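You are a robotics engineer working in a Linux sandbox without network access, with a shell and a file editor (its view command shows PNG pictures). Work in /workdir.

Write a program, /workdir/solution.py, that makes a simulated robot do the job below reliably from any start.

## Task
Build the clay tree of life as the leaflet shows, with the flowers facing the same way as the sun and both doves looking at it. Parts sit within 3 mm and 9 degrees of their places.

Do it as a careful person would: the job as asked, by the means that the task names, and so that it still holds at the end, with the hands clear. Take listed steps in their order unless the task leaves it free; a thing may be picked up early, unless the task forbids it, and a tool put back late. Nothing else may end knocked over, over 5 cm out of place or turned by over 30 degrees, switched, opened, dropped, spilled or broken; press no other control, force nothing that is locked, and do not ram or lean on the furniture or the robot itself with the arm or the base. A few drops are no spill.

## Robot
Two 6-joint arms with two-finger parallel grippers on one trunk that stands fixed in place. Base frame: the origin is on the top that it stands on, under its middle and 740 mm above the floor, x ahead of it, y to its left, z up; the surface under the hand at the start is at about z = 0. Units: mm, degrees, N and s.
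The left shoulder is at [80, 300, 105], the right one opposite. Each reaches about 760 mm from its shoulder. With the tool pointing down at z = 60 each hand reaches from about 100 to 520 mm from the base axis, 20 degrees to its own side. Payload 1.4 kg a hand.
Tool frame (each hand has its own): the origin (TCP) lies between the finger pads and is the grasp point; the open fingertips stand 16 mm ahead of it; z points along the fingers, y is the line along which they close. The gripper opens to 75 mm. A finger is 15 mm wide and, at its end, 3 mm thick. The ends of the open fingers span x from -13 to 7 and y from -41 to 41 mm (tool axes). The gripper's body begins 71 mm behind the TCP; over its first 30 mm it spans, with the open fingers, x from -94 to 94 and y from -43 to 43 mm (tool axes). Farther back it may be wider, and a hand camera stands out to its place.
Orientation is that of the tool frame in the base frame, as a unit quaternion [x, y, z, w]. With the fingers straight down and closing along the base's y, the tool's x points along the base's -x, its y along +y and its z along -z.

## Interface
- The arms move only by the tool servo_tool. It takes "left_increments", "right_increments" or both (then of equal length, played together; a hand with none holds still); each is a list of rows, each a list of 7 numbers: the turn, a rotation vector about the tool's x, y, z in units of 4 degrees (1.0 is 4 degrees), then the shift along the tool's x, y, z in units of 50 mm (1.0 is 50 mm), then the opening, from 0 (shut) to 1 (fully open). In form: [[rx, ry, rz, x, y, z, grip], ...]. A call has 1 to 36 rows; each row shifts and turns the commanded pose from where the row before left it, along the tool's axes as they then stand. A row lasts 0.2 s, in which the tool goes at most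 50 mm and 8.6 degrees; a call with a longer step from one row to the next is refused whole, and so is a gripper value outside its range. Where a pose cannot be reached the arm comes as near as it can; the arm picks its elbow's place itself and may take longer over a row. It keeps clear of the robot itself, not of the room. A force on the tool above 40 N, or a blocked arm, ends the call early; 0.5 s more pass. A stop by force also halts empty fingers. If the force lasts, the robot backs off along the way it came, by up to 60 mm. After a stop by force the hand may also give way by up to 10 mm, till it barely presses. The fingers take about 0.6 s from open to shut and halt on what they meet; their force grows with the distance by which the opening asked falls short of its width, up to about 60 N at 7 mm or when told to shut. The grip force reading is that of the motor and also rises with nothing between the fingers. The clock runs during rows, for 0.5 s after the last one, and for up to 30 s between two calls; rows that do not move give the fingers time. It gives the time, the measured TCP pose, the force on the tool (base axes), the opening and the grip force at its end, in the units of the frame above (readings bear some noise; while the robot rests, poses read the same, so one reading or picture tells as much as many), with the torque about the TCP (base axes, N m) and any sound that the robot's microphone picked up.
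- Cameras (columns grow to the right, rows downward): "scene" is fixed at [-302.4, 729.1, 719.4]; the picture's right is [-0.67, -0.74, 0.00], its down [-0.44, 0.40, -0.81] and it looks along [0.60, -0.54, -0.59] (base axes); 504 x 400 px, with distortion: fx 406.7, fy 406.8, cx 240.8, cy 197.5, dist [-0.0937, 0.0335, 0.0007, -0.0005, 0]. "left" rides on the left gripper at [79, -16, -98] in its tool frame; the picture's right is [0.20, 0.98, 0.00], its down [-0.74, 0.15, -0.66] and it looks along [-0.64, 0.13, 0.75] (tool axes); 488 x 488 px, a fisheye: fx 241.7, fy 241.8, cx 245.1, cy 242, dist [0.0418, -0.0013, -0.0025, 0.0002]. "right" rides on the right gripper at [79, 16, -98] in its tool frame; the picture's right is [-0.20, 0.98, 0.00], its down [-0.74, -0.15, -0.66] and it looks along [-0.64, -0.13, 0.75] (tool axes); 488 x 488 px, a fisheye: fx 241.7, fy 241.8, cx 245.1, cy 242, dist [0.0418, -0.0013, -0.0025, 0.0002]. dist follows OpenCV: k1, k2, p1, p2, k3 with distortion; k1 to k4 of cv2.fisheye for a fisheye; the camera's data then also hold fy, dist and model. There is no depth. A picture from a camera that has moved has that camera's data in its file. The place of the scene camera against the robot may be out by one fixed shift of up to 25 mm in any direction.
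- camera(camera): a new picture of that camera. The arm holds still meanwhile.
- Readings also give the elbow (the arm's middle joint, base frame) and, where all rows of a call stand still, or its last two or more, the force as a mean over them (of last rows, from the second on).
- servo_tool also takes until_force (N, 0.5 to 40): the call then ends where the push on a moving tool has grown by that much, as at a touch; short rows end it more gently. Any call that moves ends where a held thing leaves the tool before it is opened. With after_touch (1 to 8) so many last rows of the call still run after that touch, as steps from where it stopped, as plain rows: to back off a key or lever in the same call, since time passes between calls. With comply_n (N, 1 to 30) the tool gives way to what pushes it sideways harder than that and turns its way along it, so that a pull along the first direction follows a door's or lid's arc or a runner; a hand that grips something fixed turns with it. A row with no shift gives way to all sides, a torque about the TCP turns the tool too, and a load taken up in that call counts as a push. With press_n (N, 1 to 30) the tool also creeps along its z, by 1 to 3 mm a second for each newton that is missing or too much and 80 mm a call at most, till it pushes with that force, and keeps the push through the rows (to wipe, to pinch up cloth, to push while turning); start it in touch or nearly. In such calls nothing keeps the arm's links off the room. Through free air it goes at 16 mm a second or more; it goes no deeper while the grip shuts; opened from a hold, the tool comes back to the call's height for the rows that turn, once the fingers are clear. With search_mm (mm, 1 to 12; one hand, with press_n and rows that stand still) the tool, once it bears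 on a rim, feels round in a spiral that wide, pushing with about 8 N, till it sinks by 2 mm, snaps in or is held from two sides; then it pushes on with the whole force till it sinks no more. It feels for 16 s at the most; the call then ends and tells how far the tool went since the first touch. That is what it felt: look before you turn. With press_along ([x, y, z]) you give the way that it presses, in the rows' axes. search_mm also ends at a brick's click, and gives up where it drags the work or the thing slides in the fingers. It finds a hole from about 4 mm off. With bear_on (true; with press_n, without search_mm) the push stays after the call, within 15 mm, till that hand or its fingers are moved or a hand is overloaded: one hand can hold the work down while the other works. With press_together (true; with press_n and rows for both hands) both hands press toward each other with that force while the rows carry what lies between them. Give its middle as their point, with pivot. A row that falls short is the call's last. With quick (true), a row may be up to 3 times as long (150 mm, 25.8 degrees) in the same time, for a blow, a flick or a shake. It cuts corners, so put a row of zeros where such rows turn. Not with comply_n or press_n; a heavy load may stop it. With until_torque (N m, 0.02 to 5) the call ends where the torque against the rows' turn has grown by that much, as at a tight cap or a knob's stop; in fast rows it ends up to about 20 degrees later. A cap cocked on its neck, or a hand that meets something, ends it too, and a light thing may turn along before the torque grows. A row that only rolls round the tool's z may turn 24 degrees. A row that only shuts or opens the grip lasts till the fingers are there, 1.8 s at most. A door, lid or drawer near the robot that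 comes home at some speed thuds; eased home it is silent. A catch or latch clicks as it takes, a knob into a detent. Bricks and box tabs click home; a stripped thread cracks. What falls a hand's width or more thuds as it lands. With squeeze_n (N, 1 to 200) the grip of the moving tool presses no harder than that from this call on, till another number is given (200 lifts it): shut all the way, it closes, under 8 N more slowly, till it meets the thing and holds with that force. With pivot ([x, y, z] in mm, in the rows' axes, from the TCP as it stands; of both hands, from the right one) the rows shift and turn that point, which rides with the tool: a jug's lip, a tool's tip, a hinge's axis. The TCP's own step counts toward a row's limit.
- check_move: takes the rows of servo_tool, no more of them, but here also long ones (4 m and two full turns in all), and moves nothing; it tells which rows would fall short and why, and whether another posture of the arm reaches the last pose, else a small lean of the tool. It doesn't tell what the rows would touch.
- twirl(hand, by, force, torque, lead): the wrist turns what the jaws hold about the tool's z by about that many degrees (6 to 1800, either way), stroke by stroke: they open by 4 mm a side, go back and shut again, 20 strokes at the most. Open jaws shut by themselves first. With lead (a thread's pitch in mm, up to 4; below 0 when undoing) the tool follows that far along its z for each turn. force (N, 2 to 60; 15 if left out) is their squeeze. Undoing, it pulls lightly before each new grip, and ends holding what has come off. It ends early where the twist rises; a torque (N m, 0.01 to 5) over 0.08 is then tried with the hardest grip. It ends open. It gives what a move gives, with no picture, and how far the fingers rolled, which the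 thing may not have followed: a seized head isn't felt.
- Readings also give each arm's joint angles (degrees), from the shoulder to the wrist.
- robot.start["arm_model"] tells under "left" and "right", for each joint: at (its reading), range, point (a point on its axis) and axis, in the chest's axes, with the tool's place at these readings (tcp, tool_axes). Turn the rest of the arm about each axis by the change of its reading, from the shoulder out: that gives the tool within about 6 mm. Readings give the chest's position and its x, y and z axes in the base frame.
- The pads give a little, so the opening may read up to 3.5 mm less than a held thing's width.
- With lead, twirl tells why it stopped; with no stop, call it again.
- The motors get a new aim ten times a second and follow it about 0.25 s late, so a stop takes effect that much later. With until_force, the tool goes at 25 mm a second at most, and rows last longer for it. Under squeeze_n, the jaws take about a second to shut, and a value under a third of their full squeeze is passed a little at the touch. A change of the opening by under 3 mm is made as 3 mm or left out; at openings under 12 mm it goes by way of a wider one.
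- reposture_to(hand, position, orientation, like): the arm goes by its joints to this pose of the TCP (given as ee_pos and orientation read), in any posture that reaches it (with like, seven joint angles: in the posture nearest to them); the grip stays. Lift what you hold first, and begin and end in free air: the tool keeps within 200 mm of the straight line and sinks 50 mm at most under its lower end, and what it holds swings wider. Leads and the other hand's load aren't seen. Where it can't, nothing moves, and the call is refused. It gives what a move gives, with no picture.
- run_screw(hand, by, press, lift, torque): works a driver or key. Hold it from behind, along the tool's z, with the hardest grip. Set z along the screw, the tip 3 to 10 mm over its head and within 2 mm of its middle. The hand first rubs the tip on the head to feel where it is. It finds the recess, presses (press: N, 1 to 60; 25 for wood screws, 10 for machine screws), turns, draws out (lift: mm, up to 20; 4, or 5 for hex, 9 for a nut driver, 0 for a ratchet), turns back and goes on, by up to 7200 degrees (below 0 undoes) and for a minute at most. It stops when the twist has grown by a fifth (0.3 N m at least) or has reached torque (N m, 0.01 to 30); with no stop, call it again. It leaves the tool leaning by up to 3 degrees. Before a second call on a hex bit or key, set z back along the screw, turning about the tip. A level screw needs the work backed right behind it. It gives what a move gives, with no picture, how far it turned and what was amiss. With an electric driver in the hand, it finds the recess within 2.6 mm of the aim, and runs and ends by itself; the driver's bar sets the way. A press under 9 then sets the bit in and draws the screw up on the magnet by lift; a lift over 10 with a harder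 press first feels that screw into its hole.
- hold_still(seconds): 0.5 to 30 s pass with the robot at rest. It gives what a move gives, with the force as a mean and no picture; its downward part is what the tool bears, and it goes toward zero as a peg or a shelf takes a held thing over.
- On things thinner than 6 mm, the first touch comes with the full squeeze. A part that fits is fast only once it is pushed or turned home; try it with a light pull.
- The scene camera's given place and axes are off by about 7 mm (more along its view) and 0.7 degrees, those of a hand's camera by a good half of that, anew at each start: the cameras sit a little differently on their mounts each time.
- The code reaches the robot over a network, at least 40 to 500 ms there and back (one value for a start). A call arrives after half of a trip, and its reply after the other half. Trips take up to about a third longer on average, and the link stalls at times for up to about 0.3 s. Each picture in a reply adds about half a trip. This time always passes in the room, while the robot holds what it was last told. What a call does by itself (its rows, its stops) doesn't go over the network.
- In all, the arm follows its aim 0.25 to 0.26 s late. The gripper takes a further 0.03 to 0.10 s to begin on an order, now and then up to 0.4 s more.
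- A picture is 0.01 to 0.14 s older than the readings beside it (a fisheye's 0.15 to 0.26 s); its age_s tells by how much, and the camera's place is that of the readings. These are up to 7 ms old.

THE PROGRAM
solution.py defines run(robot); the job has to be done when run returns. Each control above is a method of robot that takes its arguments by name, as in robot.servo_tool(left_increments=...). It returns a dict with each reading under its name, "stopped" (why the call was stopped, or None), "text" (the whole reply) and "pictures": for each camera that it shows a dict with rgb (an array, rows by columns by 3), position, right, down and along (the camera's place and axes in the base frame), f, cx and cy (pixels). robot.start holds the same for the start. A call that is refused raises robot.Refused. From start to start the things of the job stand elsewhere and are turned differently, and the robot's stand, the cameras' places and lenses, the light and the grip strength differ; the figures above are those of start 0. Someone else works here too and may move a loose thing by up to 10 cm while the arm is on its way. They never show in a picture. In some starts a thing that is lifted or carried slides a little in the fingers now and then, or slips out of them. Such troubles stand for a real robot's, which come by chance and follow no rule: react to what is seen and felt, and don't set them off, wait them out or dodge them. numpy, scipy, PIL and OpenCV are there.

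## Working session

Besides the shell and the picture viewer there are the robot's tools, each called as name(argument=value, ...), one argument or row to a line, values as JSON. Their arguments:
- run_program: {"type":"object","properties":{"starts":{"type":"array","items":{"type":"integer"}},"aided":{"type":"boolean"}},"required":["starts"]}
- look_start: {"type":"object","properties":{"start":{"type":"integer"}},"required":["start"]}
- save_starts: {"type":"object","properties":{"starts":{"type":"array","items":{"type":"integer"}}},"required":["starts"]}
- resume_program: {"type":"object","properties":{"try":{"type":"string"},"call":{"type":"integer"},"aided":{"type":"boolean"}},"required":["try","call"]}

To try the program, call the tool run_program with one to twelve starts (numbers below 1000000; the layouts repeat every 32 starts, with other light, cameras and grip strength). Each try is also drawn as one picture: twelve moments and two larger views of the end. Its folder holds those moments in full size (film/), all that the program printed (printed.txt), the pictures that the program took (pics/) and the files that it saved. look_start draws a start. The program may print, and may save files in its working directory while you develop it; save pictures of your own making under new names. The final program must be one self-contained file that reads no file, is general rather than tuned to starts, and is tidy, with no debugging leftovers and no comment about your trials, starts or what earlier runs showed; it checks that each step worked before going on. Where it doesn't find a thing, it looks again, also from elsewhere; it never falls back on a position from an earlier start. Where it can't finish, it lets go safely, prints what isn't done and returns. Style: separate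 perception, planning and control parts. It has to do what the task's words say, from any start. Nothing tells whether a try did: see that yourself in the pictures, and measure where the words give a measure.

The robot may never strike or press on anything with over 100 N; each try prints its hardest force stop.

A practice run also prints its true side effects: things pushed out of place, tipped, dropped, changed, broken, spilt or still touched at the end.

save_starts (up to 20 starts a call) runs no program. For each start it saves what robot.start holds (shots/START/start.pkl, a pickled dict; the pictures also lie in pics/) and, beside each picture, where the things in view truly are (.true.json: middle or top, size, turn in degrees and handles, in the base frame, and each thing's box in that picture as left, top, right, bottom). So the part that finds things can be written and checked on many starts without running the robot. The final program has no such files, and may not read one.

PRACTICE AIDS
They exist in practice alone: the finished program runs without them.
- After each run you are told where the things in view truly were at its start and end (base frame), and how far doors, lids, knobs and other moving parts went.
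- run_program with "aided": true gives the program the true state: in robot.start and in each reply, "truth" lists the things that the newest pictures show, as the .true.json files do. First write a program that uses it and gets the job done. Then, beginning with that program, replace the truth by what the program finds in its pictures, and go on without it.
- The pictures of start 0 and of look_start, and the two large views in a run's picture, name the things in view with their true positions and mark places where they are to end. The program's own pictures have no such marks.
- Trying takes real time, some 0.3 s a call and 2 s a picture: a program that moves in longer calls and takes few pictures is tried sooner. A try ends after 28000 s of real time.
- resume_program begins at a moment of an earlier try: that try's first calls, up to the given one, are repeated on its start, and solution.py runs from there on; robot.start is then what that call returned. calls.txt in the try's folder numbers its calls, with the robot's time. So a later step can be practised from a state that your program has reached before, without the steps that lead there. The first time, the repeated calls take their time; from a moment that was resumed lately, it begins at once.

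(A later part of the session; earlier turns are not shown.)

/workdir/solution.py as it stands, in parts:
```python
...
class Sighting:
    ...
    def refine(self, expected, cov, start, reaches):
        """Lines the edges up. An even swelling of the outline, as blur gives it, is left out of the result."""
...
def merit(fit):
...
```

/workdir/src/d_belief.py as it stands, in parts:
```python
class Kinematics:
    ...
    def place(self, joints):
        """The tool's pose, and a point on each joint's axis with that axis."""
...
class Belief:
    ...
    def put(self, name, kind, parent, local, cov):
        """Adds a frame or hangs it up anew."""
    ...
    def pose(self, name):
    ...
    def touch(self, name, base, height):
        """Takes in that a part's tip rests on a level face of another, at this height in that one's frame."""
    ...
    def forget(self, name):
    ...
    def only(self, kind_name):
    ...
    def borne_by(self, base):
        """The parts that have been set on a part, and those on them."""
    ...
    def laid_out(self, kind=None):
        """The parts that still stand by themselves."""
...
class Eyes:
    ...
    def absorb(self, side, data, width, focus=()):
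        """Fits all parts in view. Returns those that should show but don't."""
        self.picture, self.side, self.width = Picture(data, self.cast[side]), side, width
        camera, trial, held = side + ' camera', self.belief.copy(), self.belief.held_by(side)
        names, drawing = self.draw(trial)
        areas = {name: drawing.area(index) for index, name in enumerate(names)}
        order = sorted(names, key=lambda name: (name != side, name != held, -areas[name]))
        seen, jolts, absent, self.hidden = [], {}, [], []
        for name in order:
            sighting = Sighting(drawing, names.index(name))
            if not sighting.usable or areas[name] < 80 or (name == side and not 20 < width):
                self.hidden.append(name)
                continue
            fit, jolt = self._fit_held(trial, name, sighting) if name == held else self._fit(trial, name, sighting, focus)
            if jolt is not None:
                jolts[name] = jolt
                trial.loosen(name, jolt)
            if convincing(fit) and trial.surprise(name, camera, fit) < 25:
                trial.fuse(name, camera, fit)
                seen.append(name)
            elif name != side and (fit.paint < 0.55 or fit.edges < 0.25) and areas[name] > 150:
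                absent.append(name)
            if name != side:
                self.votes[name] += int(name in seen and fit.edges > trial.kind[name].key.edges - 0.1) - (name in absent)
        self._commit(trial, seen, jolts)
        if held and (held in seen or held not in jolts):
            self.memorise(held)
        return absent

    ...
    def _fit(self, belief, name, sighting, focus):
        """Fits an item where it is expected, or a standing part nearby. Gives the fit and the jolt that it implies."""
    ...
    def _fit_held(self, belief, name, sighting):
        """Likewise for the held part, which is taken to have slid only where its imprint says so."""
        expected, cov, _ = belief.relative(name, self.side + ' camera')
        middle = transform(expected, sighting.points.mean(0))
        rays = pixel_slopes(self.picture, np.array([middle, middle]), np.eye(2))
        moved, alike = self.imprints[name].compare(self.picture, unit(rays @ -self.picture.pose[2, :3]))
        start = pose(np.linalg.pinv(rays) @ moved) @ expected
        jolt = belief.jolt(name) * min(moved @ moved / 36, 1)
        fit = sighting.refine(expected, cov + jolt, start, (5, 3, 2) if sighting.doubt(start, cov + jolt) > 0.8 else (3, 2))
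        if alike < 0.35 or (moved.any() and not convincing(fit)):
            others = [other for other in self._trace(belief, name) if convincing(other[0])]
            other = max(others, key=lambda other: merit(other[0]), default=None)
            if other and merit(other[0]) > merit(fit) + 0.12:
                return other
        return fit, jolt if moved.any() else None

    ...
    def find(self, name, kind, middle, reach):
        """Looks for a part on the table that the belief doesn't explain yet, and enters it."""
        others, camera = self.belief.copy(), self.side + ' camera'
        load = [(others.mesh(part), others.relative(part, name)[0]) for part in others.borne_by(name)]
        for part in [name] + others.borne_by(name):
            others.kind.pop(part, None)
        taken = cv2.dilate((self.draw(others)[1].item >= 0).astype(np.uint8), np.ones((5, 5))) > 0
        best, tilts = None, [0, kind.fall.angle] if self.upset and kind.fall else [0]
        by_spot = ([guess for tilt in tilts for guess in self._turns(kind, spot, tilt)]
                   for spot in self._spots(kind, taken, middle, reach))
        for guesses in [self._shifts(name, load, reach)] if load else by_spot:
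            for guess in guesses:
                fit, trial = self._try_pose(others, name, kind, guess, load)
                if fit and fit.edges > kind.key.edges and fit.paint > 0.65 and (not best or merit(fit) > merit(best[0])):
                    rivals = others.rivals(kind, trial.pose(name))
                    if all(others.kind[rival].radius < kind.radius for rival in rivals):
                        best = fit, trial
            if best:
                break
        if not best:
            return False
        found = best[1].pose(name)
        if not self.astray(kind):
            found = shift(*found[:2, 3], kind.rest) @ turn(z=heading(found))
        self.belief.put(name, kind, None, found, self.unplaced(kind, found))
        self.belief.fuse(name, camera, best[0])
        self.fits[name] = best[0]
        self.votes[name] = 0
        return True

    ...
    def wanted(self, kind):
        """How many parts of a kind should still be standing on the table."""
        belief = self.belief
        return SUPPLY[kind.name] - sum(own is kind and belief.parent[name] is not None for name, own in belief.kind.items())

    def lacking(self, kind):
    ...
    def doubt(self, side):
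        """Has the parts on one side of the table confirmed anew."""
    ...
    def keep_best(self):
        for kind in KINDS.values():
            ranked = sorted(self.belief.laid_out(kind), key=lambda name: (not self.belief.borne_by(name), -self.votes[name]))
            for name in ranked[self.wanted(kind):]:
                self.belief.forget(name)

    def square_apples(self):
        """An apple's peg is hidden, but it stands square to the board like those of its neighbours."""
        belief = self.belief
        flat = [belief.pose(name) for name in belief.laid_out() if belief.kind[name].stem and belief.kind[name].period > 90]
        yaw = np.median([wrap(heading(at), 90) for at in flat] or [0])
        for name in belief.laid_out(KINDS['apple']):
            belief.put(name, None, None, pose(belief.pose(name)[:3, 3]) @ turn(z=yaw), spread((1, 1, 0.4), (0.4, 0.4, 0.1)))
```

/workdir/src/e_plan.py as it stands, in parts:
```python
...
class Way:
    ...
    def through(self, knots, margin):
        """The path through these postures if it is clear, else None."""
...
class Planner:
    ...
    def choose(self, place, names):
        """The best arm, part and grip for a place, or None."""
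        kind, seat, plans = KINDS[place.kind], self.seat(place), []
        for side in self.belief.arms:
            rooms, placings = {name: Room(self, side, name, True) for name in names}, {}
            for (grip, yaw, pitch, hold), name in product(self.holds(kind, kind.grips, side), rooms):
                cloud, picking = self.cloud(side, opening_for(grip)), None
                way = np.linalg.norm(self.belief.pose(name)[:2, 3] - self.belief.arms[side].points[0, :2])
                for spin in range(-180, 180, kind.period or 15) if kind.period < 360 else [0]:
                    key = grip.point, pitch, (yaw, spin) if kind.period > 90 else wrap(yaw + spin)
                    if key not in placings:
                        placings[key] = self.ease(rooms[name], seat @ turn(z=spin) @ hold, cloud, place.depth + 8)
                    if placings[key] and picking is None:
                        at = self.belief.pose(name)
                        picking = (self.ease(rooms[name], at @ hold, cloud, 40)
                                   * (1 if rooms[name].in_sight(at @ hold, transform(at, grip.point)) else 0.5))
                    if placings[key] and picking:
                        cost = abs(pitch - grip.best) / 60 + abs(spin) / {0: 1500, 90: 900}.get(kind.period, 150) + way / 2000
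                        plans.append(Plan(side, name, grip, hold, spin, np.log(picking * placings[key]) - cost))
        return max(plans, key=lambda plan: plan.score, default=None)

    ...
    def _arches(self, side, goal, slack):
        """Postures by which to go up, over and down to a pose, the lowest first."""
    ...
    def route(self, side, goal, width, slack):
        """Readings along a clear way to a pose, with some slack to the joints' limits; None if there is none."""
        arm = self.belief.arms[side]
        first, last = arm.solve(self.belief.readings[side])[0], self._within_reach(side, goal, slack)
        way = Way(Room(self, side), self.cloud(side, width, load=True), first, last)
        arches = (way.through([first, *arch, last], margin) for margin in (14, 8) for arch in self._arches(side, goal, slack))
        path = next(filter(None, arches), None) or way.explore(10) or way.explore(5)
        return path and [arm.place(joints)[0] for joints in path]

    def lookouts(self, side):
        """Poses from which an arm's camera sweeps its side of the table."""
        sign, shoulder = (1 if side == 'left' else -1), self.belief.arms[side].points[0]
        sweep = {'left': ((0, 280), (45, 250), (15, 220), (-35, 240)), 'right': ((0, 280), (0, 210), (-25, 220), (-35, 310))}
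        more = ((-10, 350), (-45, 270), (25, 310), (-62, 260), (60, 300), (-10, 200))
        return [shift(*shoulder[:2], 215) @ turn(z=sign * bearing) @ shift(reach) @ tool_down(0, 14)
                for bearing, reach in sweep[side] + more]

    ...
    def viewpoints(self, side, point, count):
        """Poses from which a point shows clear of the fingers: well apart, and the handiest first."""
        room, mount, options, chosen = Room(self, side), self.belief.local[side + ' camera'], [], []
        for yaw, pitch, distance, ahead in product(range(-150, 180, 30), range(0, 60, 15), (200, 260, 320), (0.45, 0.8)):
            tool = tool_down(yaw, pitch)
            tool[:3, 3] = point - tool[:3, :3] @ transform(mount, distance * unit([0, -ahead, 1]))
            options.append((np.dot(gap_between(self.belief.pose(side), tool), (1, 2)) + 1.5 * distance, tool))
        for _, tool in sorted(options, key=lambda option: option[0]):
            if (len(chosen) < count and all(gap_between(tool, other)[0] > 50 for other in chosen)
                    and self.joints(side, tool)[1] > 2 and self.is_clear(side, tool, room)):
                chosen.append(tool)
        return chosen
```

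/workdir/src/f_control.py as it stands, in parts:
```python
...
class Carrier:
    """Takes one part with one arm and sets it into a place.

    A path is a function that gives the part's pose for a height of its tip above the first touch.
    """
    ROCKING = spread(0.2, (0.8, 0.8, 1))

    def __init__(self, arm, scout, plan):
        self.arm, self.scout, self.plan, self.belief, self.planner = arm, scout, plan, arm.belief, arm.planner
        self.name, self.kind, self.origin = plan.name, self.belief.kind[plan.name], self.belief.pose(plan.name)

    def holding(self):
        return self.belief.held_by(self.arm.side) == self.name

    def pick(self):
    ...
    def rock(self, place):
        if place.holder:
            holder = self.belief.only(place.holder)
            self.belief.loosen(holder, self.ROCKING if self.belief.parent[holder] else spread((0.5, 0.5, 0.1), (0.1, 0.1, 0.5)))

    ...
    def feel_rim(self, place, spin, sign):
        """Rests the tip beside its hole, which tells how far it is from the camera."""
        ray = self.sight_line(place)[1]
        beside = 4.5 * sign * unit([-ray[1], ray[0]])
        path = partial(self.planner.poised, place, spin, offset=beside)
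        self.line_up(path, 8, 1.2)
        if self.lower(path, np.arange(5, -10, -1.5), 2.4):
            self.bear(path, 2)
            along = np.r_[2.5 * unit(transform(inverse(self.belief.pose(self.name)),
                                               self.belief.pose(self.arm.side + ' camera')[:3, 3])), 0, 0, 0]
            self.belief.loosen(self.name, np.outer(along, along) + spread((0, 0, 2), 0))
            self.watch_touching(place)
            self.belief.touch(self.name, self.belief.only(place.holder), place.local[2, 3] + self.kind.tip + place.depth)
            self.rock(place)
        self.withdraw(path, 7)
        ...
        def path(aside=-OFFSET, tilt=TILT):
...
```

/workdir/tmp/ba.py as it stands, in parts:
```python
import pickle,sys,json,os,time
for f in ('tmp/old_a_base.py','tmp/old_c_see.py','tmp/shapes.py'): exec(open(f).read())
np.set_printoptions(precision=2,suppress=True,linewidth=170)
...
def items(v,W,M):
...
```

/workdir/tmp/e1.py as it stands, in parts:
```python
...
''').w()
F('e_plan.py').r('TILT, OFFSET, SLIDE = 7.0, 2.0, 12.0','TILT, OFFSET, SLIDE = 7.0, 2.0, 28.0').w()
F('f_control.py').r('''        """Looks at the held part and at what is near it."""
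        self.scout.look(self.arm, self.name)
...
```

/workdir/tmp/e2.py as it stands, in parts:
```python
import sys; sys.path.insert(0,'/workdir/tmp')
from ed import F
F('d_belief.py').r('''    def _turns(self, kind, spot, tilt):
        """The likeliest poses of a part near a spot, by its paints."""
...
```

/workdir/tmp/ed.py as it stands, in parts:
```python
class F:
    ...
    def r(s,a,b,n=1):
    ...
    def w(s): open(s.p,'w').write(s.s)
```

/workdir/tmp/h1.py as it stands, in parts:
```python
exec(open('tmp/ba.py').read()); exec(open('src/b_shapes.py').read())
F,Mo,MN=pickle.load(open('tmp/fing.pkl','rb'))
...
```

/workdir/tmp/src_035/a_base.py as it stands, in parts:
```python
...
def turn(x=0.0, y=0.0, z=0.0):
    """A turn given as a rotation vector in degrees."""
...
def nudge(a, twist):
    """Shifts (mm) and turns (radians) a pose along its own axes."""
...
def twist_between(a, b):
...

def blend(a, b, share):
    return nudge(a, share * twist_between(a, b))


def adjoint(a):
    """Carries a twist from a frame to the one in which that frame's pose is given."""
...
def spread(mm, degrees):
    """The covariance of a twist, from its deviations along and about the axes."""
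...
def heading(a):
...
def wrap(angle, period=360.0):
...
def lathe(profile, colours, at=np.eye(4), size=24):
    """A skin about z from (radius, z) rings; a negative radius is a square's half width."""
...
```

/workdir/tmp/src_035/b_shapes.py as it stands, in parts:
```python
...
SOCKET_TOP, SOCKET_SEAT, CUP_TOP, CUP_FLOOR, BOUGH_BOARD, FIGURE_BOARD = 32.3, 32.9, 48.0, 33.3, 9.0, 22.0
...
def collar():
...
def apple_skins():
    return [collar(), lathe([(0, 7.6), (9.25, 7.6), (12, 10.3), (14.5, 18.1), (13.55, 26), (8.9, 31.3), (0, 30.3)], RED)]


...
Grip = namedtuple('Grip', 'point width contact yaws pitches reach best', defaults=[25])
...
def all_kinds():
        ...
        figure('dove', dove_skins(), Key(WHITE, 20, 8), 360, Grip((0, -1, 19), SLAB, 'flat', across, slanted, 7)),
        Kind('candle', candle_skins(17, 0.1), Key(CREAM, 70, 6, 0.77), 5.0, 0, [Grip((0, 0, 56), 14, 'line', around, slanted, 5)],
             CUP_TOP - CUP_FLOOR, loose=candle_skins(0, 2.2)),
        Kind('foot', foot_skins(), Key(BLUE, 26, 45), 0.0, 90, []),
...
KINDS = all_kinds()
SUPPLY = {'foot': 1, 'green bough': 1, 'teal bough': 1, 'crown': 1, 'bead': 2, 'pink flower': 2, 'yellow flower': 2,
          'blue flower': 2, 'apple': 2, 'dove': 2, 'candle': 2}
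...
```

```bash
cd /workdir && cat > tmp/e3.py <<'E'
import sys; sys.path.insert(0,'/workdir/tmp')
from ed import F
F('a_base.py').r('''def blend(a, b, share):
    return nudge(a, share * twist_between(a, b))


''','').w()
F('b_shapes.py').r('''    return [collar(), lathe([(0, 7.6), (9.25, 7.6), (12, 10.3), (14.5, 18.1), (13.55, 26), (8.9, 31.3), (0, 30.3)], RED)]
''','''    profile = [(0, 7.6), (9.25, 7.6), (12, 10.3), (14.5, 18.1), (13.55, 26), (8.9, 31.3), (0, 30.3)]
    return [collar(), lathe(profile, RED)]
''').r('''5.0, 0, [Grip((0, 0, 56), 14, 'line', around, slanted, 5)],
             CUP_TOP''','''5.0, 0,
             [Grip((0, 0, 56), 14, 'line', around, slanted, 5)], CUP_TOP''').w()
F('d_belief.py').r('''            fit, jolt = self._fit_held(trial, name, sighting) if name == held else self._fit(trial, name, sighting, focus)
''','''            fit, jolt = (self._fit_held(trial, name, sighting) if name == held
                         else self._fit(trial, name, sighting, focus))
''').r('''                self.votes[name] += int(name in seen and fit.edges > trial.kind[name].key.edges - 0.1) - (name in absent)
''','''                plain = name in seen and fit.edges > trial.kind[name].key.edges - 0.1
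                self.votes[name] += int(plain) - (name in absent)
''').r('''        fit = sighting.refine(expected, cov + jolt, start, (5, 3, 2) if sighting.doubt(start, cov + jolt) > 0.8 else (3, 2))
''','''        reaches = (5, 3, 2) if sighting.doubt(start, cov + jolt) > 0.8 else (3, 2)
        fit = sighting.refine(expected, cov + jolt, start, reaches)
''').r('''                if fit and fit.edges > kind.key.edges and fit.paint > 0.65 and (not best or merit(fit) > merit(best[0])):
''','''                plain = fit and fit.edges > kind.key.edges and fit.paint > 0.65
                if plain and (not best or merit(fit) > merit(best[0])):
''').r('''        return SUPPLY[kind.name] - sum(own is kind and belief.parent[name] is not None for name, own in belief.kind.items())
''','''        used = sum(own is kind and belief.parent[name] is not None for name, own in belief.kind.items())
        return SUPPLY[kind.name] - used
''').r('''        for kind in KINDS.values():
            ranked = sorted(self.belief.laid_out(kind), key=lambda name: (not self.belief.borne_by(name), -self.votes[name]))
            for name in ranked[self.wanted(kind):]:
                self.belief.forget(name)
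''','''        """Drops the finds of which there are too many."""
        belief = self.belief
        for kind in KINDS.values():
            ranked = sorted(belief.laid_out(kind), key=lambda name: (not belief.borne_by(name), -self.votes[name]))
            for name in ranked[self.wanted(kind):]:
                belief.forget(name)
''').r('''        flat = [belief.pose(name) for name in belief.laid_out() if belief.kind[name].stem and belief.kind[name].period > 90]
        yaw = np.median([wrap(heading(at), 90) for at in flat] or [0])
''','''        flat = [name for name in belief.laid_out() if belief.kind[name].stem and belief.kind[name].period > 90]
        yaw = np.median([wrap(heading(belief.pose(name)), 90) for name in flat] or [0])
''').r('''            belief.put(name, None, None, pose(belief.pose(name)[:3, 3]) @ turn(z=yaw), spread((1, 1, 0.4), (0.4, 0.4, 0.1)))
''','''            squared = pose(belief.pose(name)[:3, 3]) @ turn(z=yaw)
            belief.put(name, None, None, squared, spread((1, 1, 0.4), (0.4, 0.4, 0.1)))
''').w()
F('e_plan.py').r('''                        cost = abs(pitch - grip.best) / 60 + abs(spin) / {0: 1500, 90: 900}.get(kind.period, 150) + way / 2000
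''','''                        cost = (abs(pitch - grip.best) / 60 + abs(spin) / {0: 1500, 90: 900}.get(kind.period, 150)
                                + way / 2000)
''').r('''        arches = (way.through([first, *arch, last], margin) for margin in (14, 8) for arch in self._arches(side, goal, slack))
''','''        arches = (way.through([first, *arch, last], margin)
                  for margin in (14, 8) for arch in self._arches(side, goal, slack))
''').r('''(-35, 240)), 'right':''','''(-35, 240)),
                 'right':''').r('''        for yaw, pitch, distance, ahead in product(range(-150, 180, 30), range(0, 60, 15), (200, 260, 320), (0.45, 0.8)):
''','''        yaws, pitches = range(-150, 180, 30), range(0, 60, 15)
        for yaw, pitch, distance, ahead in product(yaws, pitches, (200, 260, 320), (0.45, 0.8)):
''').w()
F('f_control.py').r('''    ROCKING = spread(0.2, (0.8, 0.8, 1))
''','''    ROCKING, CREEPING = spread(0.2, (0.8, 0.8, 1)), spread((0.5, 0.5, 0.1), (0.1, 0.1, 0.5))
''').r('''else spread((0.5, 0.5, 0.1), (0.1, 0.1, 0.5)))''','''else self.CREEPING)''').r('''            self.belief.touch(self.name, self.belief.only(place.holder), place.local[2, 3] + self.kind.tip + place.depth)
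''','''            rim = place.local[2, 3] + self.kind.tip + place.depth
            self.belief.touch(self.name, self.belief.only(place.holder), rim)
''').w()
E
python tmp/e3.py && ./build.sh final && awk 'length>120' solution.py; ./build.sh
```

```text
2259 solution.py
2399 solution.py
```

run_program(
  starts=[64,65,66,67,68,69,70,71,72,73,74,75],
)

```text
start 64: the program ran to its end; ended at 1641 s after 810 calls; force stops 0; side effects: none; picture: runs/038_start64/film.png
truly, at the start (base frame, mm): green bough middle [365.0, 370.0, 32.0], turned -91.0 degrees; teal bough middle [224.0, 303.0, 26.0], turned -91.0 degrees; sun crown middle [172.0, 446.0, 48.0], turned -91.0 degrees; orange bead middle [248.0, 488.0, 25.0], turned -91.0 degrees; orange bead middle [246.0, 416.0, 25.0], turned -91.0 degrees; candle middle [392.0, -164.0, 44.0], turned -87.0 degrees; candle middle [400.0, -308.0, 44.0], turned -87.0 degrees; pink flower middle [338.0, -312.0, 34.0], turned -87.0 degrees; pink flower middle [206.0, -175.0, 34.0], turned -87.0 degrees; red clay apple middle [330.0, -168.0, 31.0], turned -87.0 degrees; red clay apple middle [214.0, -319.0, 31.0], turned -87.0 degrees; yellow flower middle [272.0, -243.0, 34.0], turned -87.0 degrees; yellow flower middle [268.0, -171.0, 34.0], turned -87.0 degrees; blue flower middle [210.0, -247.0, 34.0], turned -87.0 degrees; blue flower middle [334.0, -240.0, 34.0], turned -87.0 degrees; white dove middle [396.0, -236.0, 32.0], turned -87.0 degrees
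truly, at the end (base frame, mm): green bough middle [220.0, 90.0, 57.0], turned -90.0 degrees; teal bough middle [220.0, 90.0, 109.0], turned -90.0 degrees; sun crown middle [220.0, 90.0, 189.0], turned -90.0 degrees; orange bead middle [220.0, 90.0, 134.0], turned -119.0 degrees; orange bead middle [220.0, 91.0, 76.0], turned 162.0 degrees; candle middle [219.0, -33.0, 106.0], turned -86.0 degrees; candle middle [220.0, 213.0, 106.0], turned -84.0 degrees; pink flower middle [219.0, 10.0, 79.0], turned -90.0 degrees; pink flower middle [220.0, 171.0, 79.0], turned -90.0 degrees; red clay apple middle [282.0, 90.0, 76.0], turned -90.0 degrees; red clay apple middle [158.0, 91.0, 76.0], turned -90.0 degrees; yellow flower middle [189.0, 38.0, 137.0], turned -90.0 degrees; yellow flower middle [188.0, 142.0, 137.0], turned -90.0 degrees; blue flower middle [251.0, 38.0, 137.0], turned -90.0 degrees; blue flower middle [251.0, 143.0, 137.0], turned -90.0 degrees; white dove middle [220.0, 144.0, 193.0], turned -90.0 degrees
calls 810 looks 186 real 2194 cpu 307

start 65: the program ran to its end; ended at 1730 s after 844 calls; force stops 0; side effects: none; picture: runs/038_start65/film.png
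truly, at the start (base frame, mm): green bough middle [354.0, 370.0, 32.0], turned -94.0 degrees; teal bough middle [209.0, 310.0, 26.0], turned -94.0 degrees; sun crown middle [164.0, 456.0, 48.0], turned -94.0 degrees; orange bead middle [242.0, 494.0, 25.0], turned -94.0 degrees; orange bead middle [237.0, 422.0, 25.0], turned -94.0 degrees; candle middle [402.0, -159.0, 44.0], turned -90.0 degrees; candle middle [402.0, -303.0, 44.0], turned -90.0 degrees; pink flower middle [340.0, -303.0, 34.0], turned -90.0 degrees; pink flower middle [216.0, -159.0, 34.0], turned -90.0 degrees; red clay apple middle [340.0, -159.0, 31.0], turned -90.0 degrees; red clay apple middle [216.0, -303.0, 31.0], turned -90.0 degrees; yellow flower middle [278.0, -231.0, 34.0], turned -90.0 degrees; yellow flower middle [278.0, -159.0, 34.0], turned -90.0 degrees; blue flower middle [216.0, -231.0, 34.0], turned -90.0 degrees; blue flower middle [340.0, -231.0, 34.0], turned -90.0 degrees; white dove middle [402.0, -231.0, 32.0], turned -90.0 degrees
truly, at the end (base frame, mm): green bough middle [220.0, 90.0, 57.0], turned -90.0 degrees; teal bough middle [220.0, 90.0, 109.0], turned -89.0 degrees; sun crown middle [220.0, 90.0, 189.0], turned -90.0 degrees; orange bead middle [221.0, 90.0, 134.0], turned -97.0 degrees; orange bead middle [221.0, 90.0, 76.0], turned 174.0 degrees; candle middle [220.0, -33.0, 106.0], turned -91.0 degrees; candle middle [220.0, 213.0, 106.0], turned -92.0 degrees; pink flower middle [220.0, 10.0, 79.0], turned -90.0 degrees; pink flower middle [220.0, 170.0, 79.0], turned -90.0 degrees; red clay apple middle [158.0, 90.0, 76.0], turned -90.0 degrees; red clay apple middle [282.0, 90.0, 76.0], turned 0.0 degrees; yellow flower middle [188.0, 142.0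, 137.0], turned -89.0 degrees; yellow flower middle [190.0, 38.0, 137.0], turned -89.0 degrees; blue flower middle [251.0, 142.0, 137.0], turned -89.0 degrees; blue flower middle [252.0, 39.0, 137.0], turned -90.0 degrees; white dove middle [221.0, 144.0, 193.0], turned -90.0 degrees
calls 844 looks 195 real 2374 cpu 327

start 66: the program ran to its end; ended at 1542 s after 750 calls; force stops 0; side effects: none; picture: runs/038_start66/film.png
truly, at the start (base frame, mm): green bough middle [365.0, 369.0, 32.0], turned -91.0 degrees; teal bough middle [224.0, 301.0, 26.0], turned -91.0 degrees; sun crown middle [171.0, 444.0, 48.0], turned -91.0 degrees; orange bead middle [247.0, 485.0, 25.0], turned -91.0 degrees; orange bead middle [246.0, 413.0, 25.0], turned -91.0 degrees; candle middle [374.0, -179.0, 44.0], turned -91.0 degrees; candle middle [372.0, -323.0, 44.0], turned -91.0 degrees; pink flower middle [310.0, -322.0, 34.0], turned -91.0 degrees; pink flower middle [188.0, -176.0, 34.0], turned -91.0 degrees; red clay apple middle [312.0, -178.0, 31.0], turned -91.0 degrees; red clay apple middle [186.0, -319.0, 31.0], turned -91.0 degrees; yellow flower middle [249.0, -249.0, 34.0], turned -91.0 degrees; yellow flower middle [250.0, -177.0, 34.0], turned -91.0 degrees; blue flower middle [187.0, -247.0, 34.0], turned -91.0 degrees; blue flower middle [311.0, -250.0, 34.0], turned -91.0 degrees; white dove middle [373.0, -251.0, 32.0], turned -91.0 degrees
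truly, at the end (base frame, mm): green bough middle [220.0, 90.0, 57.0], turned -90.0 degrees; teal bough middle [220.0, 90.0, 109.0], turned -91.0 degrees; sun crown middle [220.0, 90.0, 189.0], turned -90.0 degrees; orange bead middle [220.0, 90.0, 134.0], turned -93.0 degrees; orange bead middle [220.0, 90.0, 76.0], turned 161.0 degrees; candle middle [220.0, -33.0, 106.0], turned -92.0 degrees; candle middle [220.0, 213.0, 106.0], turned -91.0 degrees; pink flower middle [220.0, 10.0, 79.0], turned -90.0 degrees; pink flower middle [220.0, 170.0, 79.0], turned -90.0 degrees; red clay apple middle [282.0, 90.0, 76.0], turned -90.0 degrees; red clay apple middle [158.0, 90.0, 76.0], turned 90.0 degrees; yellow flower middle [190.0, 142.0, 137.0], turned -91.0 degrees; yellow flower middle [189.0, 38.0, 137.0], turned -91.0 degrees; blue flower middle [250.0, 38.0, 137.0], turned -91.0 degrees; blue flower middle [251.0, 142.0, 137.0], turned -91.0 degrees; white dove middle [220.0, 144.0, 193.0], turned -90.0 degrees
calls 750 looks 179 real 2165 cpu 302

start 67: the program ran to its end; ended at 1578 s after 814 calls; force stops 0; side effects: none; picture: runs/038_start67/film.png
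truly, at the start (base frame, mm): green bough middle [359.0, 389.0, 32.0], turned -88.0 degrees; teal bough middle [222.0, 313.0, 26.0], turned -88.0 degrees; sun crown middle [161.0, 453.0, 48.0], turned -88.0 degrees; orange bead middle [234.0, 499.0, 25.0], turned -88.0 degrees; orange bead middle [237.0, 427.0, 25.0], turned -88.0 degrees; candle middle [387.0, -193.0, 44.0], turned -96.0 degrees; candle middle [371.0, -336.0, 44.0], turned -96.0 degrees; pink flower middle [309.0, -330.0, 34.0], turned -96.0 degrees; pink flower middle [202.0, -173.0, 34.0], turned -96.0 degrees; red clay apple middle [325.0, -186.0, 31.0], turned -96.0 degrees; red clay apple middle [186.0, -316.0, 31.0], turned -96.0 degrees; yellow flower middle [256.0, -251.0, 34.0], turned -96.0 degrees; yellow flower middle [263.0, -180.0, 34.0], turned -96.0 degrees; blue flower middle [194.0, -244.0, 34.0], turned -96.0 degrees; blue flower middle [317.0, -258.0, 34.0], turned -96.0 degrees; white dove middle [379.0, -265.0, 32.0], turned -96.0 degrees
truly, at the end (base frame, mm): green bough middle [219.0, 90.0, 57.0], turned -90.0 degrees; teal bough middle [222.0, 313.0, 26.0], turned -88.0 degrees; sun crown middle [161.0, 453.0, 48.0], turned -88.0 degrees; orange bead middle [234.0, 499.0, 25.0], turned -88.0 degrees; orange bead middle [237.0, 427.0, 25.0], turned -88.0 degrees; candle middle [220.0, 213.0, 106.0], turned -98.0 degrees; candle middle [422.0, -336.0, 7.0], turned 150.0 degrees; pink flower middle [219.0, 10.0, 79.0], turned -90.0 degrees; pink flower middle [220.0, 170.0, 79.0], turned -90.0 degrees; red clay apple middle [281.0, 90.0, 76.0], turned -90.0 degrees; red clay apple middle [158.0, 91.0, 76.0], turned 90.0 degrees; yellow flower middle [256.0, -251.0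, 34.0], turned -96.0 degrees; yellow flower middle [264.0, -180.0, 34.0], turned -96.0 degrees; blue flower middle [194.0, -244.0, 34.0], turned -96.0 degrees; blue flower middle [317.0, -258.0, 34.0], turned -96.0 degrees; white dove middle [379.0, -265.0, 32.0], turned -96.0 degrees
TROUBLE in reach a pose is out of reach
TROUBLE in plug the candle would not go in
NOTE put_back
TROUBLE in plug the candle would not go in
TROUBLE in pick the candle was not where it had been
TROUBLE in fill no candle was found
Stopped, since no candle was found. Not done: candle, bead, teal bough, yellow flower, yellow flower, blue flower, blue flower, bead, crown, dove, dove
calls 814 looks 163 real 1958 cpu 275

start 68: the program ran to its end; ended at 1580 s after 803 calls; force stops 0; side effects: none; picture: runs/038_start68/film.png
truly, at the start (base frame, mm): green bough middle [359.0, 371.0, 32.0], turned -91.0 degrees; teal bough middle [218.0, 302.0, 26.0], turned -91.0 degrees; sun crown middle [164.0, 445.0, 48.0], turned -91.0 degrees; orange bead middle [240.0, 487.0, 25.0], turned -91.0 degrees; orange bead middle [239.0, 415.0, 25.0], turned -91.0 degrees; candle middle [396.0, -156.0, 44.0], turned -87.0 degrees; candle middle [402.0, -300.0, 44.0], turned -87.0 degrees; pink flower middle [340.0, -303.0, 34.0], turned -87.0 degrees; pink flower middle [210.0, -165.0, 34.0], turned -87.0 degrees; red clay apple middle [334.0, -159.0, 31.0], turned -87.0 degrees; red clay apple middle [216.0, -308.0, 31.0], turned -87.0 degrees; yellow flower middle [275.0, -234.0, 34.0], turned -87.0 degrees; yellow flower middle [272.0, -162.0, 34.0], turned -87.0 degrees; blue flower middle [213.0, -236.0, 34.0], turned -87.0 degrees; blue flower middle [337.0,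 -231.0, 34.0], turned -87.0 degrees; white dove middle [399.0, -228.0, 32.0], turned -87.0 degrees
truly, at the end (base frame, mm): green bough middle [220.0, 90.0, 57.0], turned -90.0 degrees; teal bough middle [220.0, 90.0, 109.0], turned -90.0 degrees; sun crown middle [220.0, 90.0, 189.0], turned -90.0 degrees; orange bead middle [221.0, 90.0, 76.0], turned -31.0 degrees; orange bead middle [221.0, 90.0, 134.0], turned -123.0 degrees; candle middle [220.0, -33.0, 106.0], turned -90.0 degrees; candle middle [220.0, 214.0, 106.0], turned -85.0 degrees; pink flower middle [220.0, 10.0, 79.0], turned -90.0 degrees; pink flower middle [220.0, 170.0, 79.0], turned -90.0 degrees; red clay apple middle [158.0, 90.0, 76.0], turned -90.0 degrees; red clay apple middle [282.0, 90.0, 76.0], turned 0.0 degrees; yellow flower middle [189.0, 143.0, 137.0], turned -90.0 degrees; yellow flower middle [189.0, 39.0, 137.0], turned -90.0 degrees; blue flower middle [251.0, 142.0, 137.0], turned -90.0 degrees; blue flower middle [251.0, 38.0, 137.0], turned -90.0 degrees; white dove middle [220.0, 144.0, 193.0], turned -90.0 degrees
calls 803 looks 183 real 2163 cpu 297

start 69: the program ran to its end; ended at 1846 s after 902 calls; force stops 0; side effects: none; picture: runs/038_start69/film.png
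truly, at the start (base frame, mm): green bough middle [356.0, 376.0, 32.0], turned -93.0 degrees; teal bough middle [213.0, 313.0, 26.0], turned -93.0 degrees; sun crown middle [165.0, 457.0, 48.0], turned -93.0 degrees; orange bead middle [242.0, 497.0, 25.0], turned -93.0 degrees; orange bead middle [238.0, 425.0, 25.0], turned -93.0 degrees; candle middle [399.0, -209.0, 44.0], turned -102.0 degrees; candle middle [369.0, -349.0, 44.0], turned -102.0 degrees; pink flower middle [309.0, -336.0, 34.0], turned -102.0 degrees; pink flower middle [217.0, -170.0, 34.0], turned -102.0 degrees; red clay apple middle [339.0, -196.0, 31.0], turned -102.0 degrees; red clay apple middle [187.0, -311.0, 31.0], turned -102.0 degrees; yellow flower middle [263.0, -253.0, 34.0], turned -102.0 degrees; yellow flower middle [278.0, -183.0, 34.0], turned -102.0 degrees; blue flower middle [202.0, -240.0, 34.0], turned -102.0 degrees; blue flower middle [324.0, -266.0, 34.0], turned -102.0 degrees; white dove middle [384.0, -279.0, 32.0], turned -102.0 degrees
truly, at the end (base frame, mm): green bough middle [220.0, 90.0, 57.0], turned -90.0 degrees; teal bough middle [220.0, 90.0, 109.0], turned -90.0 degrees; sun crown middle [220.0, 90.0, 189.0], turned -90.0 degrees; orange bead middle [220.0, 90.0, 134.0], turned -96.0 degrees; orange bead middle [221.0, 90.0, 76.0], turned -178.0 degrees; candle middle [219.0, -33.0, 106.0], turned -104.0 degrees; candle middle [220.0, 213.0, 106.0], turned -88.0 degrees; pink flower middle [220.0, 10.0, 79.0], turned -90.0 degrees; pink flower middle [220.0, 170.0, 79.0], turned -90.0 degrees; red clay apple middle [282.0, 90.0, 76.0], turned -90.0 degrees; red clay apple middle [158.0, 90.0, 76.0], turned -90.0 degrees; yellow flower middle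 [189.0, 142.0, 137.0], turned -90.0 degrees; yellow flower middle [189.0, 38.0, 137.0], turned -90.0 degrees; blue flower middle [251.0, 142.0, 137.0], turned -90.0 degrees; blue flower middle [251.0, 38.0, 137.0], turned -90.0 degrees; white dove middle [220.0, 144.0, 193.0], turned -90.0 degrees
TROUBLE in pick the bead was not where it had been
calls 902 looks 203 real 2316 cpu 318

start 70: the program ran to its end; ended at 1659 s after 737 calls; force stops 0; side effects: none; picture: runs/038_start70/film.png
truly, at the start (base frame, mm): green bough middle [350.0, 375.0, 32.0], turned -93.0 degrees; teal bough middle [207.0, 312.0, 26.0], turned -93.0 degrees; sun crown middle [159.0, 456.0, 48.0], turned -93.0 degrees; orange bead middle [236.0, 495.0, 25.0], turned -93.0 degrees; orange bead middle [232.0, 424.0, 25.0], turned -93.0 degrees; candle middle [383.0, -158.0, 44.0], turned -90.0 degrees; candle middle [383.0, -302.0, 44.0], turned -90.0 degrees; pink flower middle [321.0, -302.0, 34.0], turned -90.0 degrees; pink flower middle [197.0, -158.0, 34.0], turned -90.0 degrees; red clay apple middle [321.0, -158.0, 31.0], turned -90.0 degrees; red clay apple middle [197.0, -302.0, 31.0], turned -90.0 degrees; yellow flower middle [259.0, -230.0, 34.0], turned -90.0 degrees; yellow flower middle [259.0, -158.0, 34.0], turned -90.0 degrees; blue flower middle [197.0, -230.0, 34.0], turned -90.0 degrees; blue flower middle [321.0, -230.0, 34.0], turned -90.0 degrees; white dove middle [383.0, -230.0, 32.0], turned -90.0 degrees
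truly, at the end (base frame, mm): green bough middle [220.0, 90.0, 57.0], turned -90.0 degrees; teal bough middle [220.0, 90.0, 109.0], turned -90.0 degrees; sun crown middle [220.0, 90.0, 189.0], turned -90.0 degrees; orange bead middle [220.0, 91.0, 134.0], turned -122.0 degrees; orange bead middle [221.0, 90.0, 76.0], turned 176.0 degrees; candle middle [220.0, -33.0, 106.0], turned -90.0 degrees; candle middle [220.0, 213.0, 106.0], turned -87.0 degrees; pink flower middle [221.0, 10.0, 79.0], turned -90.0 degrees; pink flower middle [220.0, 171.0, 79.0], turned -90.0 degrees; red clay apple middle [282.0, 90.0, 76.0], turned -90.0 degrees; red clay apple middle [159.0, 90.0, 76.0], turned 0.0 degrees; yellow flower middle [189.0, 142.0, 137.0], turned -90.0 degrees; yellow flower middle [189.0, 38.0, 137.0], turned -90.0 degrees; blue flower middle [251.0, 142.0, 137.0], turned -90.0 degrees; blue flower middle [251.0, 38.0, 137.0], turned -89.0 degrees; white dove middle [221.0, 145.0, 193.0], turned -90.0 degrees
calls 737 looks 178 real 2227 cpu 302

start 71: the program ran to its end; ended at 1797 s after 787 calls; force stops 0; side effects: none; picture: runs/038_start71/film.png
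truly, at the start (base frame, mm): green bough middle [401.0, 416.0, 32.0], turned -96.0 degrees; teal bough middle [255.0, 360.0, 26.0], turned -96.0 degrees; sun crown middle [214.0, 507.0, 48.0], turned -96.0 degrees; orange bead middle [293.0, 542.0, 25.0], turned -96.0 degrees; orange bead middle [286.0, 471.0, 25.0], turned -96.0 degrees; candle middle [446.0, -151.0, 44.0], turned -89.0 degrees; candle middle [449.0, -295.0, 44.0], turned -89.0 degrees; pink flower middle [387.0, -297.0, 34.0], turned -89.0 degrees; pink flower middle [260.0, -156.0, 34.0], turned -89.0 degrees; red clay apple middle [384.0, -153.0, 31.0], turned -89.0 degrees; red clay apple middle [263.0, -300.0, 31.0], turned -89.0 degrees; yellow flower middle [323.0, -226.0, 34.0], turned -89.0 degrees; yellow flower middle [322.0, -154.0, 34.0], turned -89.0 degrees; blue flower middle [261.0, -228.0, 34.0], turned -89.0 degrees; blue flower middle [385.0, -225.0, 34.0], turned -89.0 degrees; white dove middle [447.0, -223.0, 32.0], turned -89.0 degrees
truly, at the end (base frame, mm): green bough middle [271.0, 140.0, 57.0], turned 90.0 degrees; teal bough middle [270.0, 140.0, 109.0], turned -90.0 degrees; sun crown middle [270.0, 140.0, 189.0], turned -90.0 degrees; orange bead middle [271.0, 140.0, 134.0], turned -96.0 degrees; orange bead middle [271.0, 140.0, 76.0], turned 174.0 degrees; candle middle [270.0, 263.0, 106.0], turned -87.0 degrees; candle middle [271.0, 17.0, 106.0], turned -89.0 degrees; pink flower middle [271.0, 60.0, 79.0], turned -90.0 degrees; pink flower middle [271.0, 220.0, 79.0], turned -90.0 degrees; red clay apple middle [333.0, 140.0, 76.0], turned -90.0 degrees; red clay apple middle [209.0, 140.0, 76.0], turned -90.0 degrees; yellow flower middle [239.0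, 88.0, 137.0], turned -90.0 degrees; yellow flower middle [240.0, 192.0, 137.0], turned -91.0 degrees; blue flower middle [302.0, 192.0, 137.0], turned -91.0 degrees; blue flower middle [301.0, 88.0, 137.0], turned -90.0 degrees; white dove middle [270.0, 194.0, 193.0], turned -90.0 degrees
calls 787 looks 186 real 2224 cpu 285

start 72: the program ran to its end; ended at 1572 s after 753 calls; force stops 0; side effects: none; picture: runs/038_start72/film.png
truly, at the start (base frame, mm): green bough middle [362.0, 380.0, 32.0], turned -89.0 degrees; teal bough middle [223.0, 306.0, 26.0], turned -89.0 degrees; sun crown middle [165.0, 447.0, 48.0], turned -89.0 degrees; orange bead middle [239.0, 492.0, 25.0], turned -89.0 degrees; orange bead middle [241.0, 420.0, 25.0], turned -89.0 degrees; candle middle [386.0, -157.0, 44.0], turned -83.0 degrees; candle middle [403.0, -300.0, 44.0], turned -83.0 degrees; pink flower middle [341.0, -308.0, 34.0], turned -83.0 degrees; pink flower middle [201.0, -179.0, 34.0], turned -83.0 degrees; red clay apple middle [324.0, -165.0, 31.0], turned -83.0 degrees; red clay apple middle [218.0, -322.0, 31.0], turned -83.0 degrees; yellow flower middle [271.0, -244.0, 34.0], turned -83.0 degrees; yellow flower middle [263.0, -172.0, 34.0], turned -83.0 degrees; blue flower middle [210.0, -251.0, 34.0], turned -83.0 degrees; blue flower middle [333.0, -236.0, 34.0], turned -83.0 degrees; white dove middle [394.0, -229.0, 32.0], turned -83.0 degrees
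truly, at the end (base frame, mm): green bough middle [220.0, 90.0, 57.0], turned -90.0 degrees; teal bough middle [220.0, 90.0, 109.0], turned -91.0 degrees; sun crown middle [220.0, 90.0, 189.0], turned -91.0 degrees; orange bead middle [220.0, 91.0, 134.0], turned -92.0 degrees; orange bead middle [221.0, 90.0, 76.0], turned 165.0 degrees; candle middle [220.0, -33.0, 106.0], turned -84.0 degrees; candle middle [221.0, 213.0, 106.0], turned -84.0 degrees; pink flower middle [220.0, 10.0, 79.0], turned -90.0 degrees; pink flower middle [220.0, 170.0, 79.0], turned -90.0 degrees; red clay apple middle [159.0, 91.0, 76.0], turned 0.0 degrees; red clay apple middle [282.0, 90.0, 76.0], turned -90.0 degrees; yellow flower middle [189.0, 38.0, 137.0], turned -91.0 degrees; yellow flower middle [190.0, 143.0, 137.0], turned -91.0 degrees; blue flower middle [252.0, 142.0, 137.0], turned -91.0 degrees; blue flower middle [250.0, 38.0, 137.0], turned -90.0 degrees; white dove middle [221.0, 144.0, 193.0], turned -91.0 degrees
calls 753 looks 181 real 2154 cpu 305

start 73: the program ran to its end; ended at 1456 s after 729 calls; force stops 0; side effects: none; picture: runs/038_start73/film.png
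truly, at the start (base frame, mm): green bough middle [358.0, 377.0, 32.0], turned -91.0 degrees; teal bough middle [218.0, 308.0, 26.0], turned -91.0 degrees; sun crown middle [164.0, 451.0, 48.0], turned -91.0 degrees; orange bead middle [239.0, 493.0, 25.0], turned -91.0 degrees; orange bead middle [239.0, 421.0, 25.0], turned -91.0 degrees; candle middle [382.0, -192.0, 44.0], turned -94.0 degrees; candle middle [371.0, -335.0, 44.0], turned -94.0 degrees; pink flower middle [309.0, -331.0, 34.0], turned -94.0 degrees; pink flower middle [196.0, -178.0, 34.0], turned -94.0 degrees; red clay apple middle [320.0, -187.0, 31.0], turned -94.0 degrees; red clay apple middle [185.0, -321.0, 31.0], turned -94.0 degrees; yellow flower middle [253.0, -254.0, 34.0], turned -94.0 degrees; yellow flower middle [258.0, -182.0, 34.0], turned -94.0 degrees; blue flower middle [191.0, -250.0, 34.0], turned -94.0 degrees; blue flower middle [314.0, -259.0, 34.0], turned -94.0 degrees; white dove middle [376.0, -264.0, 32.0], turned -94.0 degrees
truly, at the end (base frame, mm): green bough middle [220.0, 90.0, 57.0], turned -90.0 degrees; teal bough middle [220.0, 91.0, 109.0], turned -90.0 degrees; sun crown middle [220.0, 90.0, 189.0], turned -90.0 degrees; orange bead middle [220.0, 91.0, 134.0], turned -97.0 degrees; orange bead middle [220.0, 90.0, 76.0], turned 159.0 degrees; candle middle [220.0, -33.0, 106.0], turned -95.0 degrees; candle middle [220.0, 213.0, 106.0], turned -81.0 degrees; pink flower middle [220.0, 11.0, 79.0], turned -90.0 degrees; pink flower middle [220.0, 170.0, 79.0], turned -90.0 degrees; red clay apple middle [282.0, 91.0, 76.0], turned -90.0 degrees; red clay apple middle [158.0, 91.0, 76.0], turned 1.0 degrees; yellow flower middle [189.0, 143.0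, 137.0], turned -90.0 degrees; yellow flower middle [189.0, 39.0, 137.0], turned -90.0 degrees; blue flower middle [251.0, 39.0, 137.0], turned -90.0 degrees; blue flower middle [251.0, 143.0, 137.0], turned -90.0 degrees; white dove middle [220.0, 144.0, 193.0], turned -90.0 degrees
calls 729 looks 176 real 2046 cpu 295

start 74: the program ran to its end; ended at 1564 s after 732 calls; force stops 0; side effects: none; picture: runs/038_start74/film.png
truly, at the start (base frame, mm): green bough middle [370.0, 385.0, 32.0], turned -90.0 degrees; teal bough middle [230.0, 315.0, 26.0], turned -90.0 degrees; sun crown middle [175.0, 457.0, 48.0], turned -90.0 degrees; orange bead middle [250.0, 500.0, 25.0], turned -90.0 degrees; orange bead middle [250.0, 428.0, 25.0], turned -90.0 degrees; candle middle [374.0, -172.0, 44.0], turned -88.0 degrees; candle middle [379.0, -316.0, 44.0], turned -88.0 degrees; pink flower middle [317.0, -318.0, 34.0], turned -88.0 degrees; pink flower middle [188.0, -178.0, 34.0], turned -88.0 degrees; red clay apple middle [312.0, -174.0, 31.0], turned -88.0 degrees; red clay apple middle [193.0, -322.0, 31.0], turned -88.0 degrees; yellow flower middle [252.0, -248.0, 34.0], turned -88.0 degrees; yellow flower middle [250.0, -176.0, 34.0], turned -88.0 degrees; blue flower middle [190.0, -250.0, 34.0], turned -88.0 degrees; blue flower middle [314.0, -246.0, 34.0], turned -88.0 degrees; white dove middle [376.0, -244.0, 32.0], turned -88.0 degrees
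truly, at the end (base frame, mm): green bough middle [220.0, 90.0, 57.0], turned -90.0 degrees; teal bough middle [220.0, 90.0, 109.0], turned -91.0 degrees; sun crown middle [220.0, 90.0, 189.0], turned -90.0 degrees; orange bead middle [220.0, 90.0, 134.0], turned -92.0 degrees; orange bead middle [220.0, 90.0, 76.0], turned 160.0 degrees; candle middle [221.0, -33.0, 106.0], turned -87.0 degrees; candle middle [220.0, 213.0, 106.0], turned -86.0 degrees; pink flower middle [220.0, 10.0, 79.0], turned -90.0 degrees; pink flower middle [220.0, 170.0, 79.0], turned -90.0 degrees; red clay apple middle [159.0, 90.0, 76.0], turned 0.0 degrees; yellow flower middle [189.0, 39.0, 137.0], turned -90.0 degrees; yellow flower middle [189.0, 143.0, 137.0], turned -91.0 degrees; blue flower middle [251.0, 38.0, 137.0], turned -91.0 degrees; blue flower middle [251.0, 142.0, 137.0], turned -91.0 degrees; white dove middle [220.0, 144.0, 193.0], turned -90.0 degrees; white dove middle [220.0, 36.0, 193.0], turned 90.0 degrees
calls 732 looks 177 real 2150 cpu 298

start 75: the program ran to its end; ended at 1555 s after 797 calls; force stops 0; side effects: none; picture: runs/038_start75/film.png
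truly, at the start (base frame, mm): green bough middle [360.0, 387.0, 32.0], turned -89.0 degrees; teal bough middle [221.0, 315.0, 26.0], turned -89.0 degrees; sun crown middle [164.0, 456.0, 48.0], turned -89.0 degrees; orange bead middle [238.0, 500.0, 25.0], turned -89.0 degrees; orange bead middle [239.0, 428.0, 25.0], turned -89.0 degrees; candle middle [375.0, -187.0, 44.0], turned -92.0 degrees; candle middle [369.0, -331.0, 44.0], turned -92.0 degrees; pink flower middle [307.0, -329.0, 34.0], turned -92.0 degrees; pink flower middle [190.0, -179.0, 34.0], turned -92.0 degrees; red clay apple middle [314.0, -185.0, 31.0], turned -92.0 degrees; red clay apple middle [183.0, -323.0, 31.0], turned -92.0 degrees; yellow flower middle [248.0, -254.0, 34.0], turned -92.0 degrees; yellow flower middle [252.0, -182.0, 34.0], turned -92.0 degrees; blue flower middle [187.0, -251.0, 34.0], turned -92.0 degrees; blue flower middle [310.0, -257.0, 34.0], turned -92.0 degrees; white dove middle [372.0, -259.0, 32.0], turned -92.0 degrees
truly, at the end (base frame, mm): green bough middle [220.0, 90.0, 57.0], turned -90.0 degrees; teal bough middle [220.0, 90.0, 109.0], turned -90.0 degrees; sun crown middle [220.0, 90.0, 189.0], turned -90.0 degrees; orange bead middle [220.0, 90.0, 134.0], turned -91.0 degrees; orange bead middle [220.0, 90.0, 76.0], turned 165.0 degrees; candle middle [219.0, -33.0, 106.0], turned -93.0 degrees; candle middle [220.0, 213.0, 106.0], turned -80.0 degrees; pink flower middle [220.0, 10.0, 79.0], turned -90.0 degrees; pink flower middle [220.0, 170.0, 79.0], turned -90.0 degrees; red clay apple middle [281.0, 90.0, 76.0], turned -90.0 degrees; red clay apple middle [158.0, 90.0, 76.0], turned 90.0 degrees; yellow flower middle [189.0, 38.0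, 137.0], turned -90.0 degrees; yellow flower middle [189.0, 142.0, 137.0], turned -90.0 degrees; blue flower middle [250.0, 38.0, 137.0], turned -90.0 degrees; blue flower middle [251.0, 142.0, 137.0], turned -90.0 degrees; white dove middle [220.0, 144.0, 193.0], turned -90.0 degrees
calls 797 looks 184 real 2143 cpu 304
```

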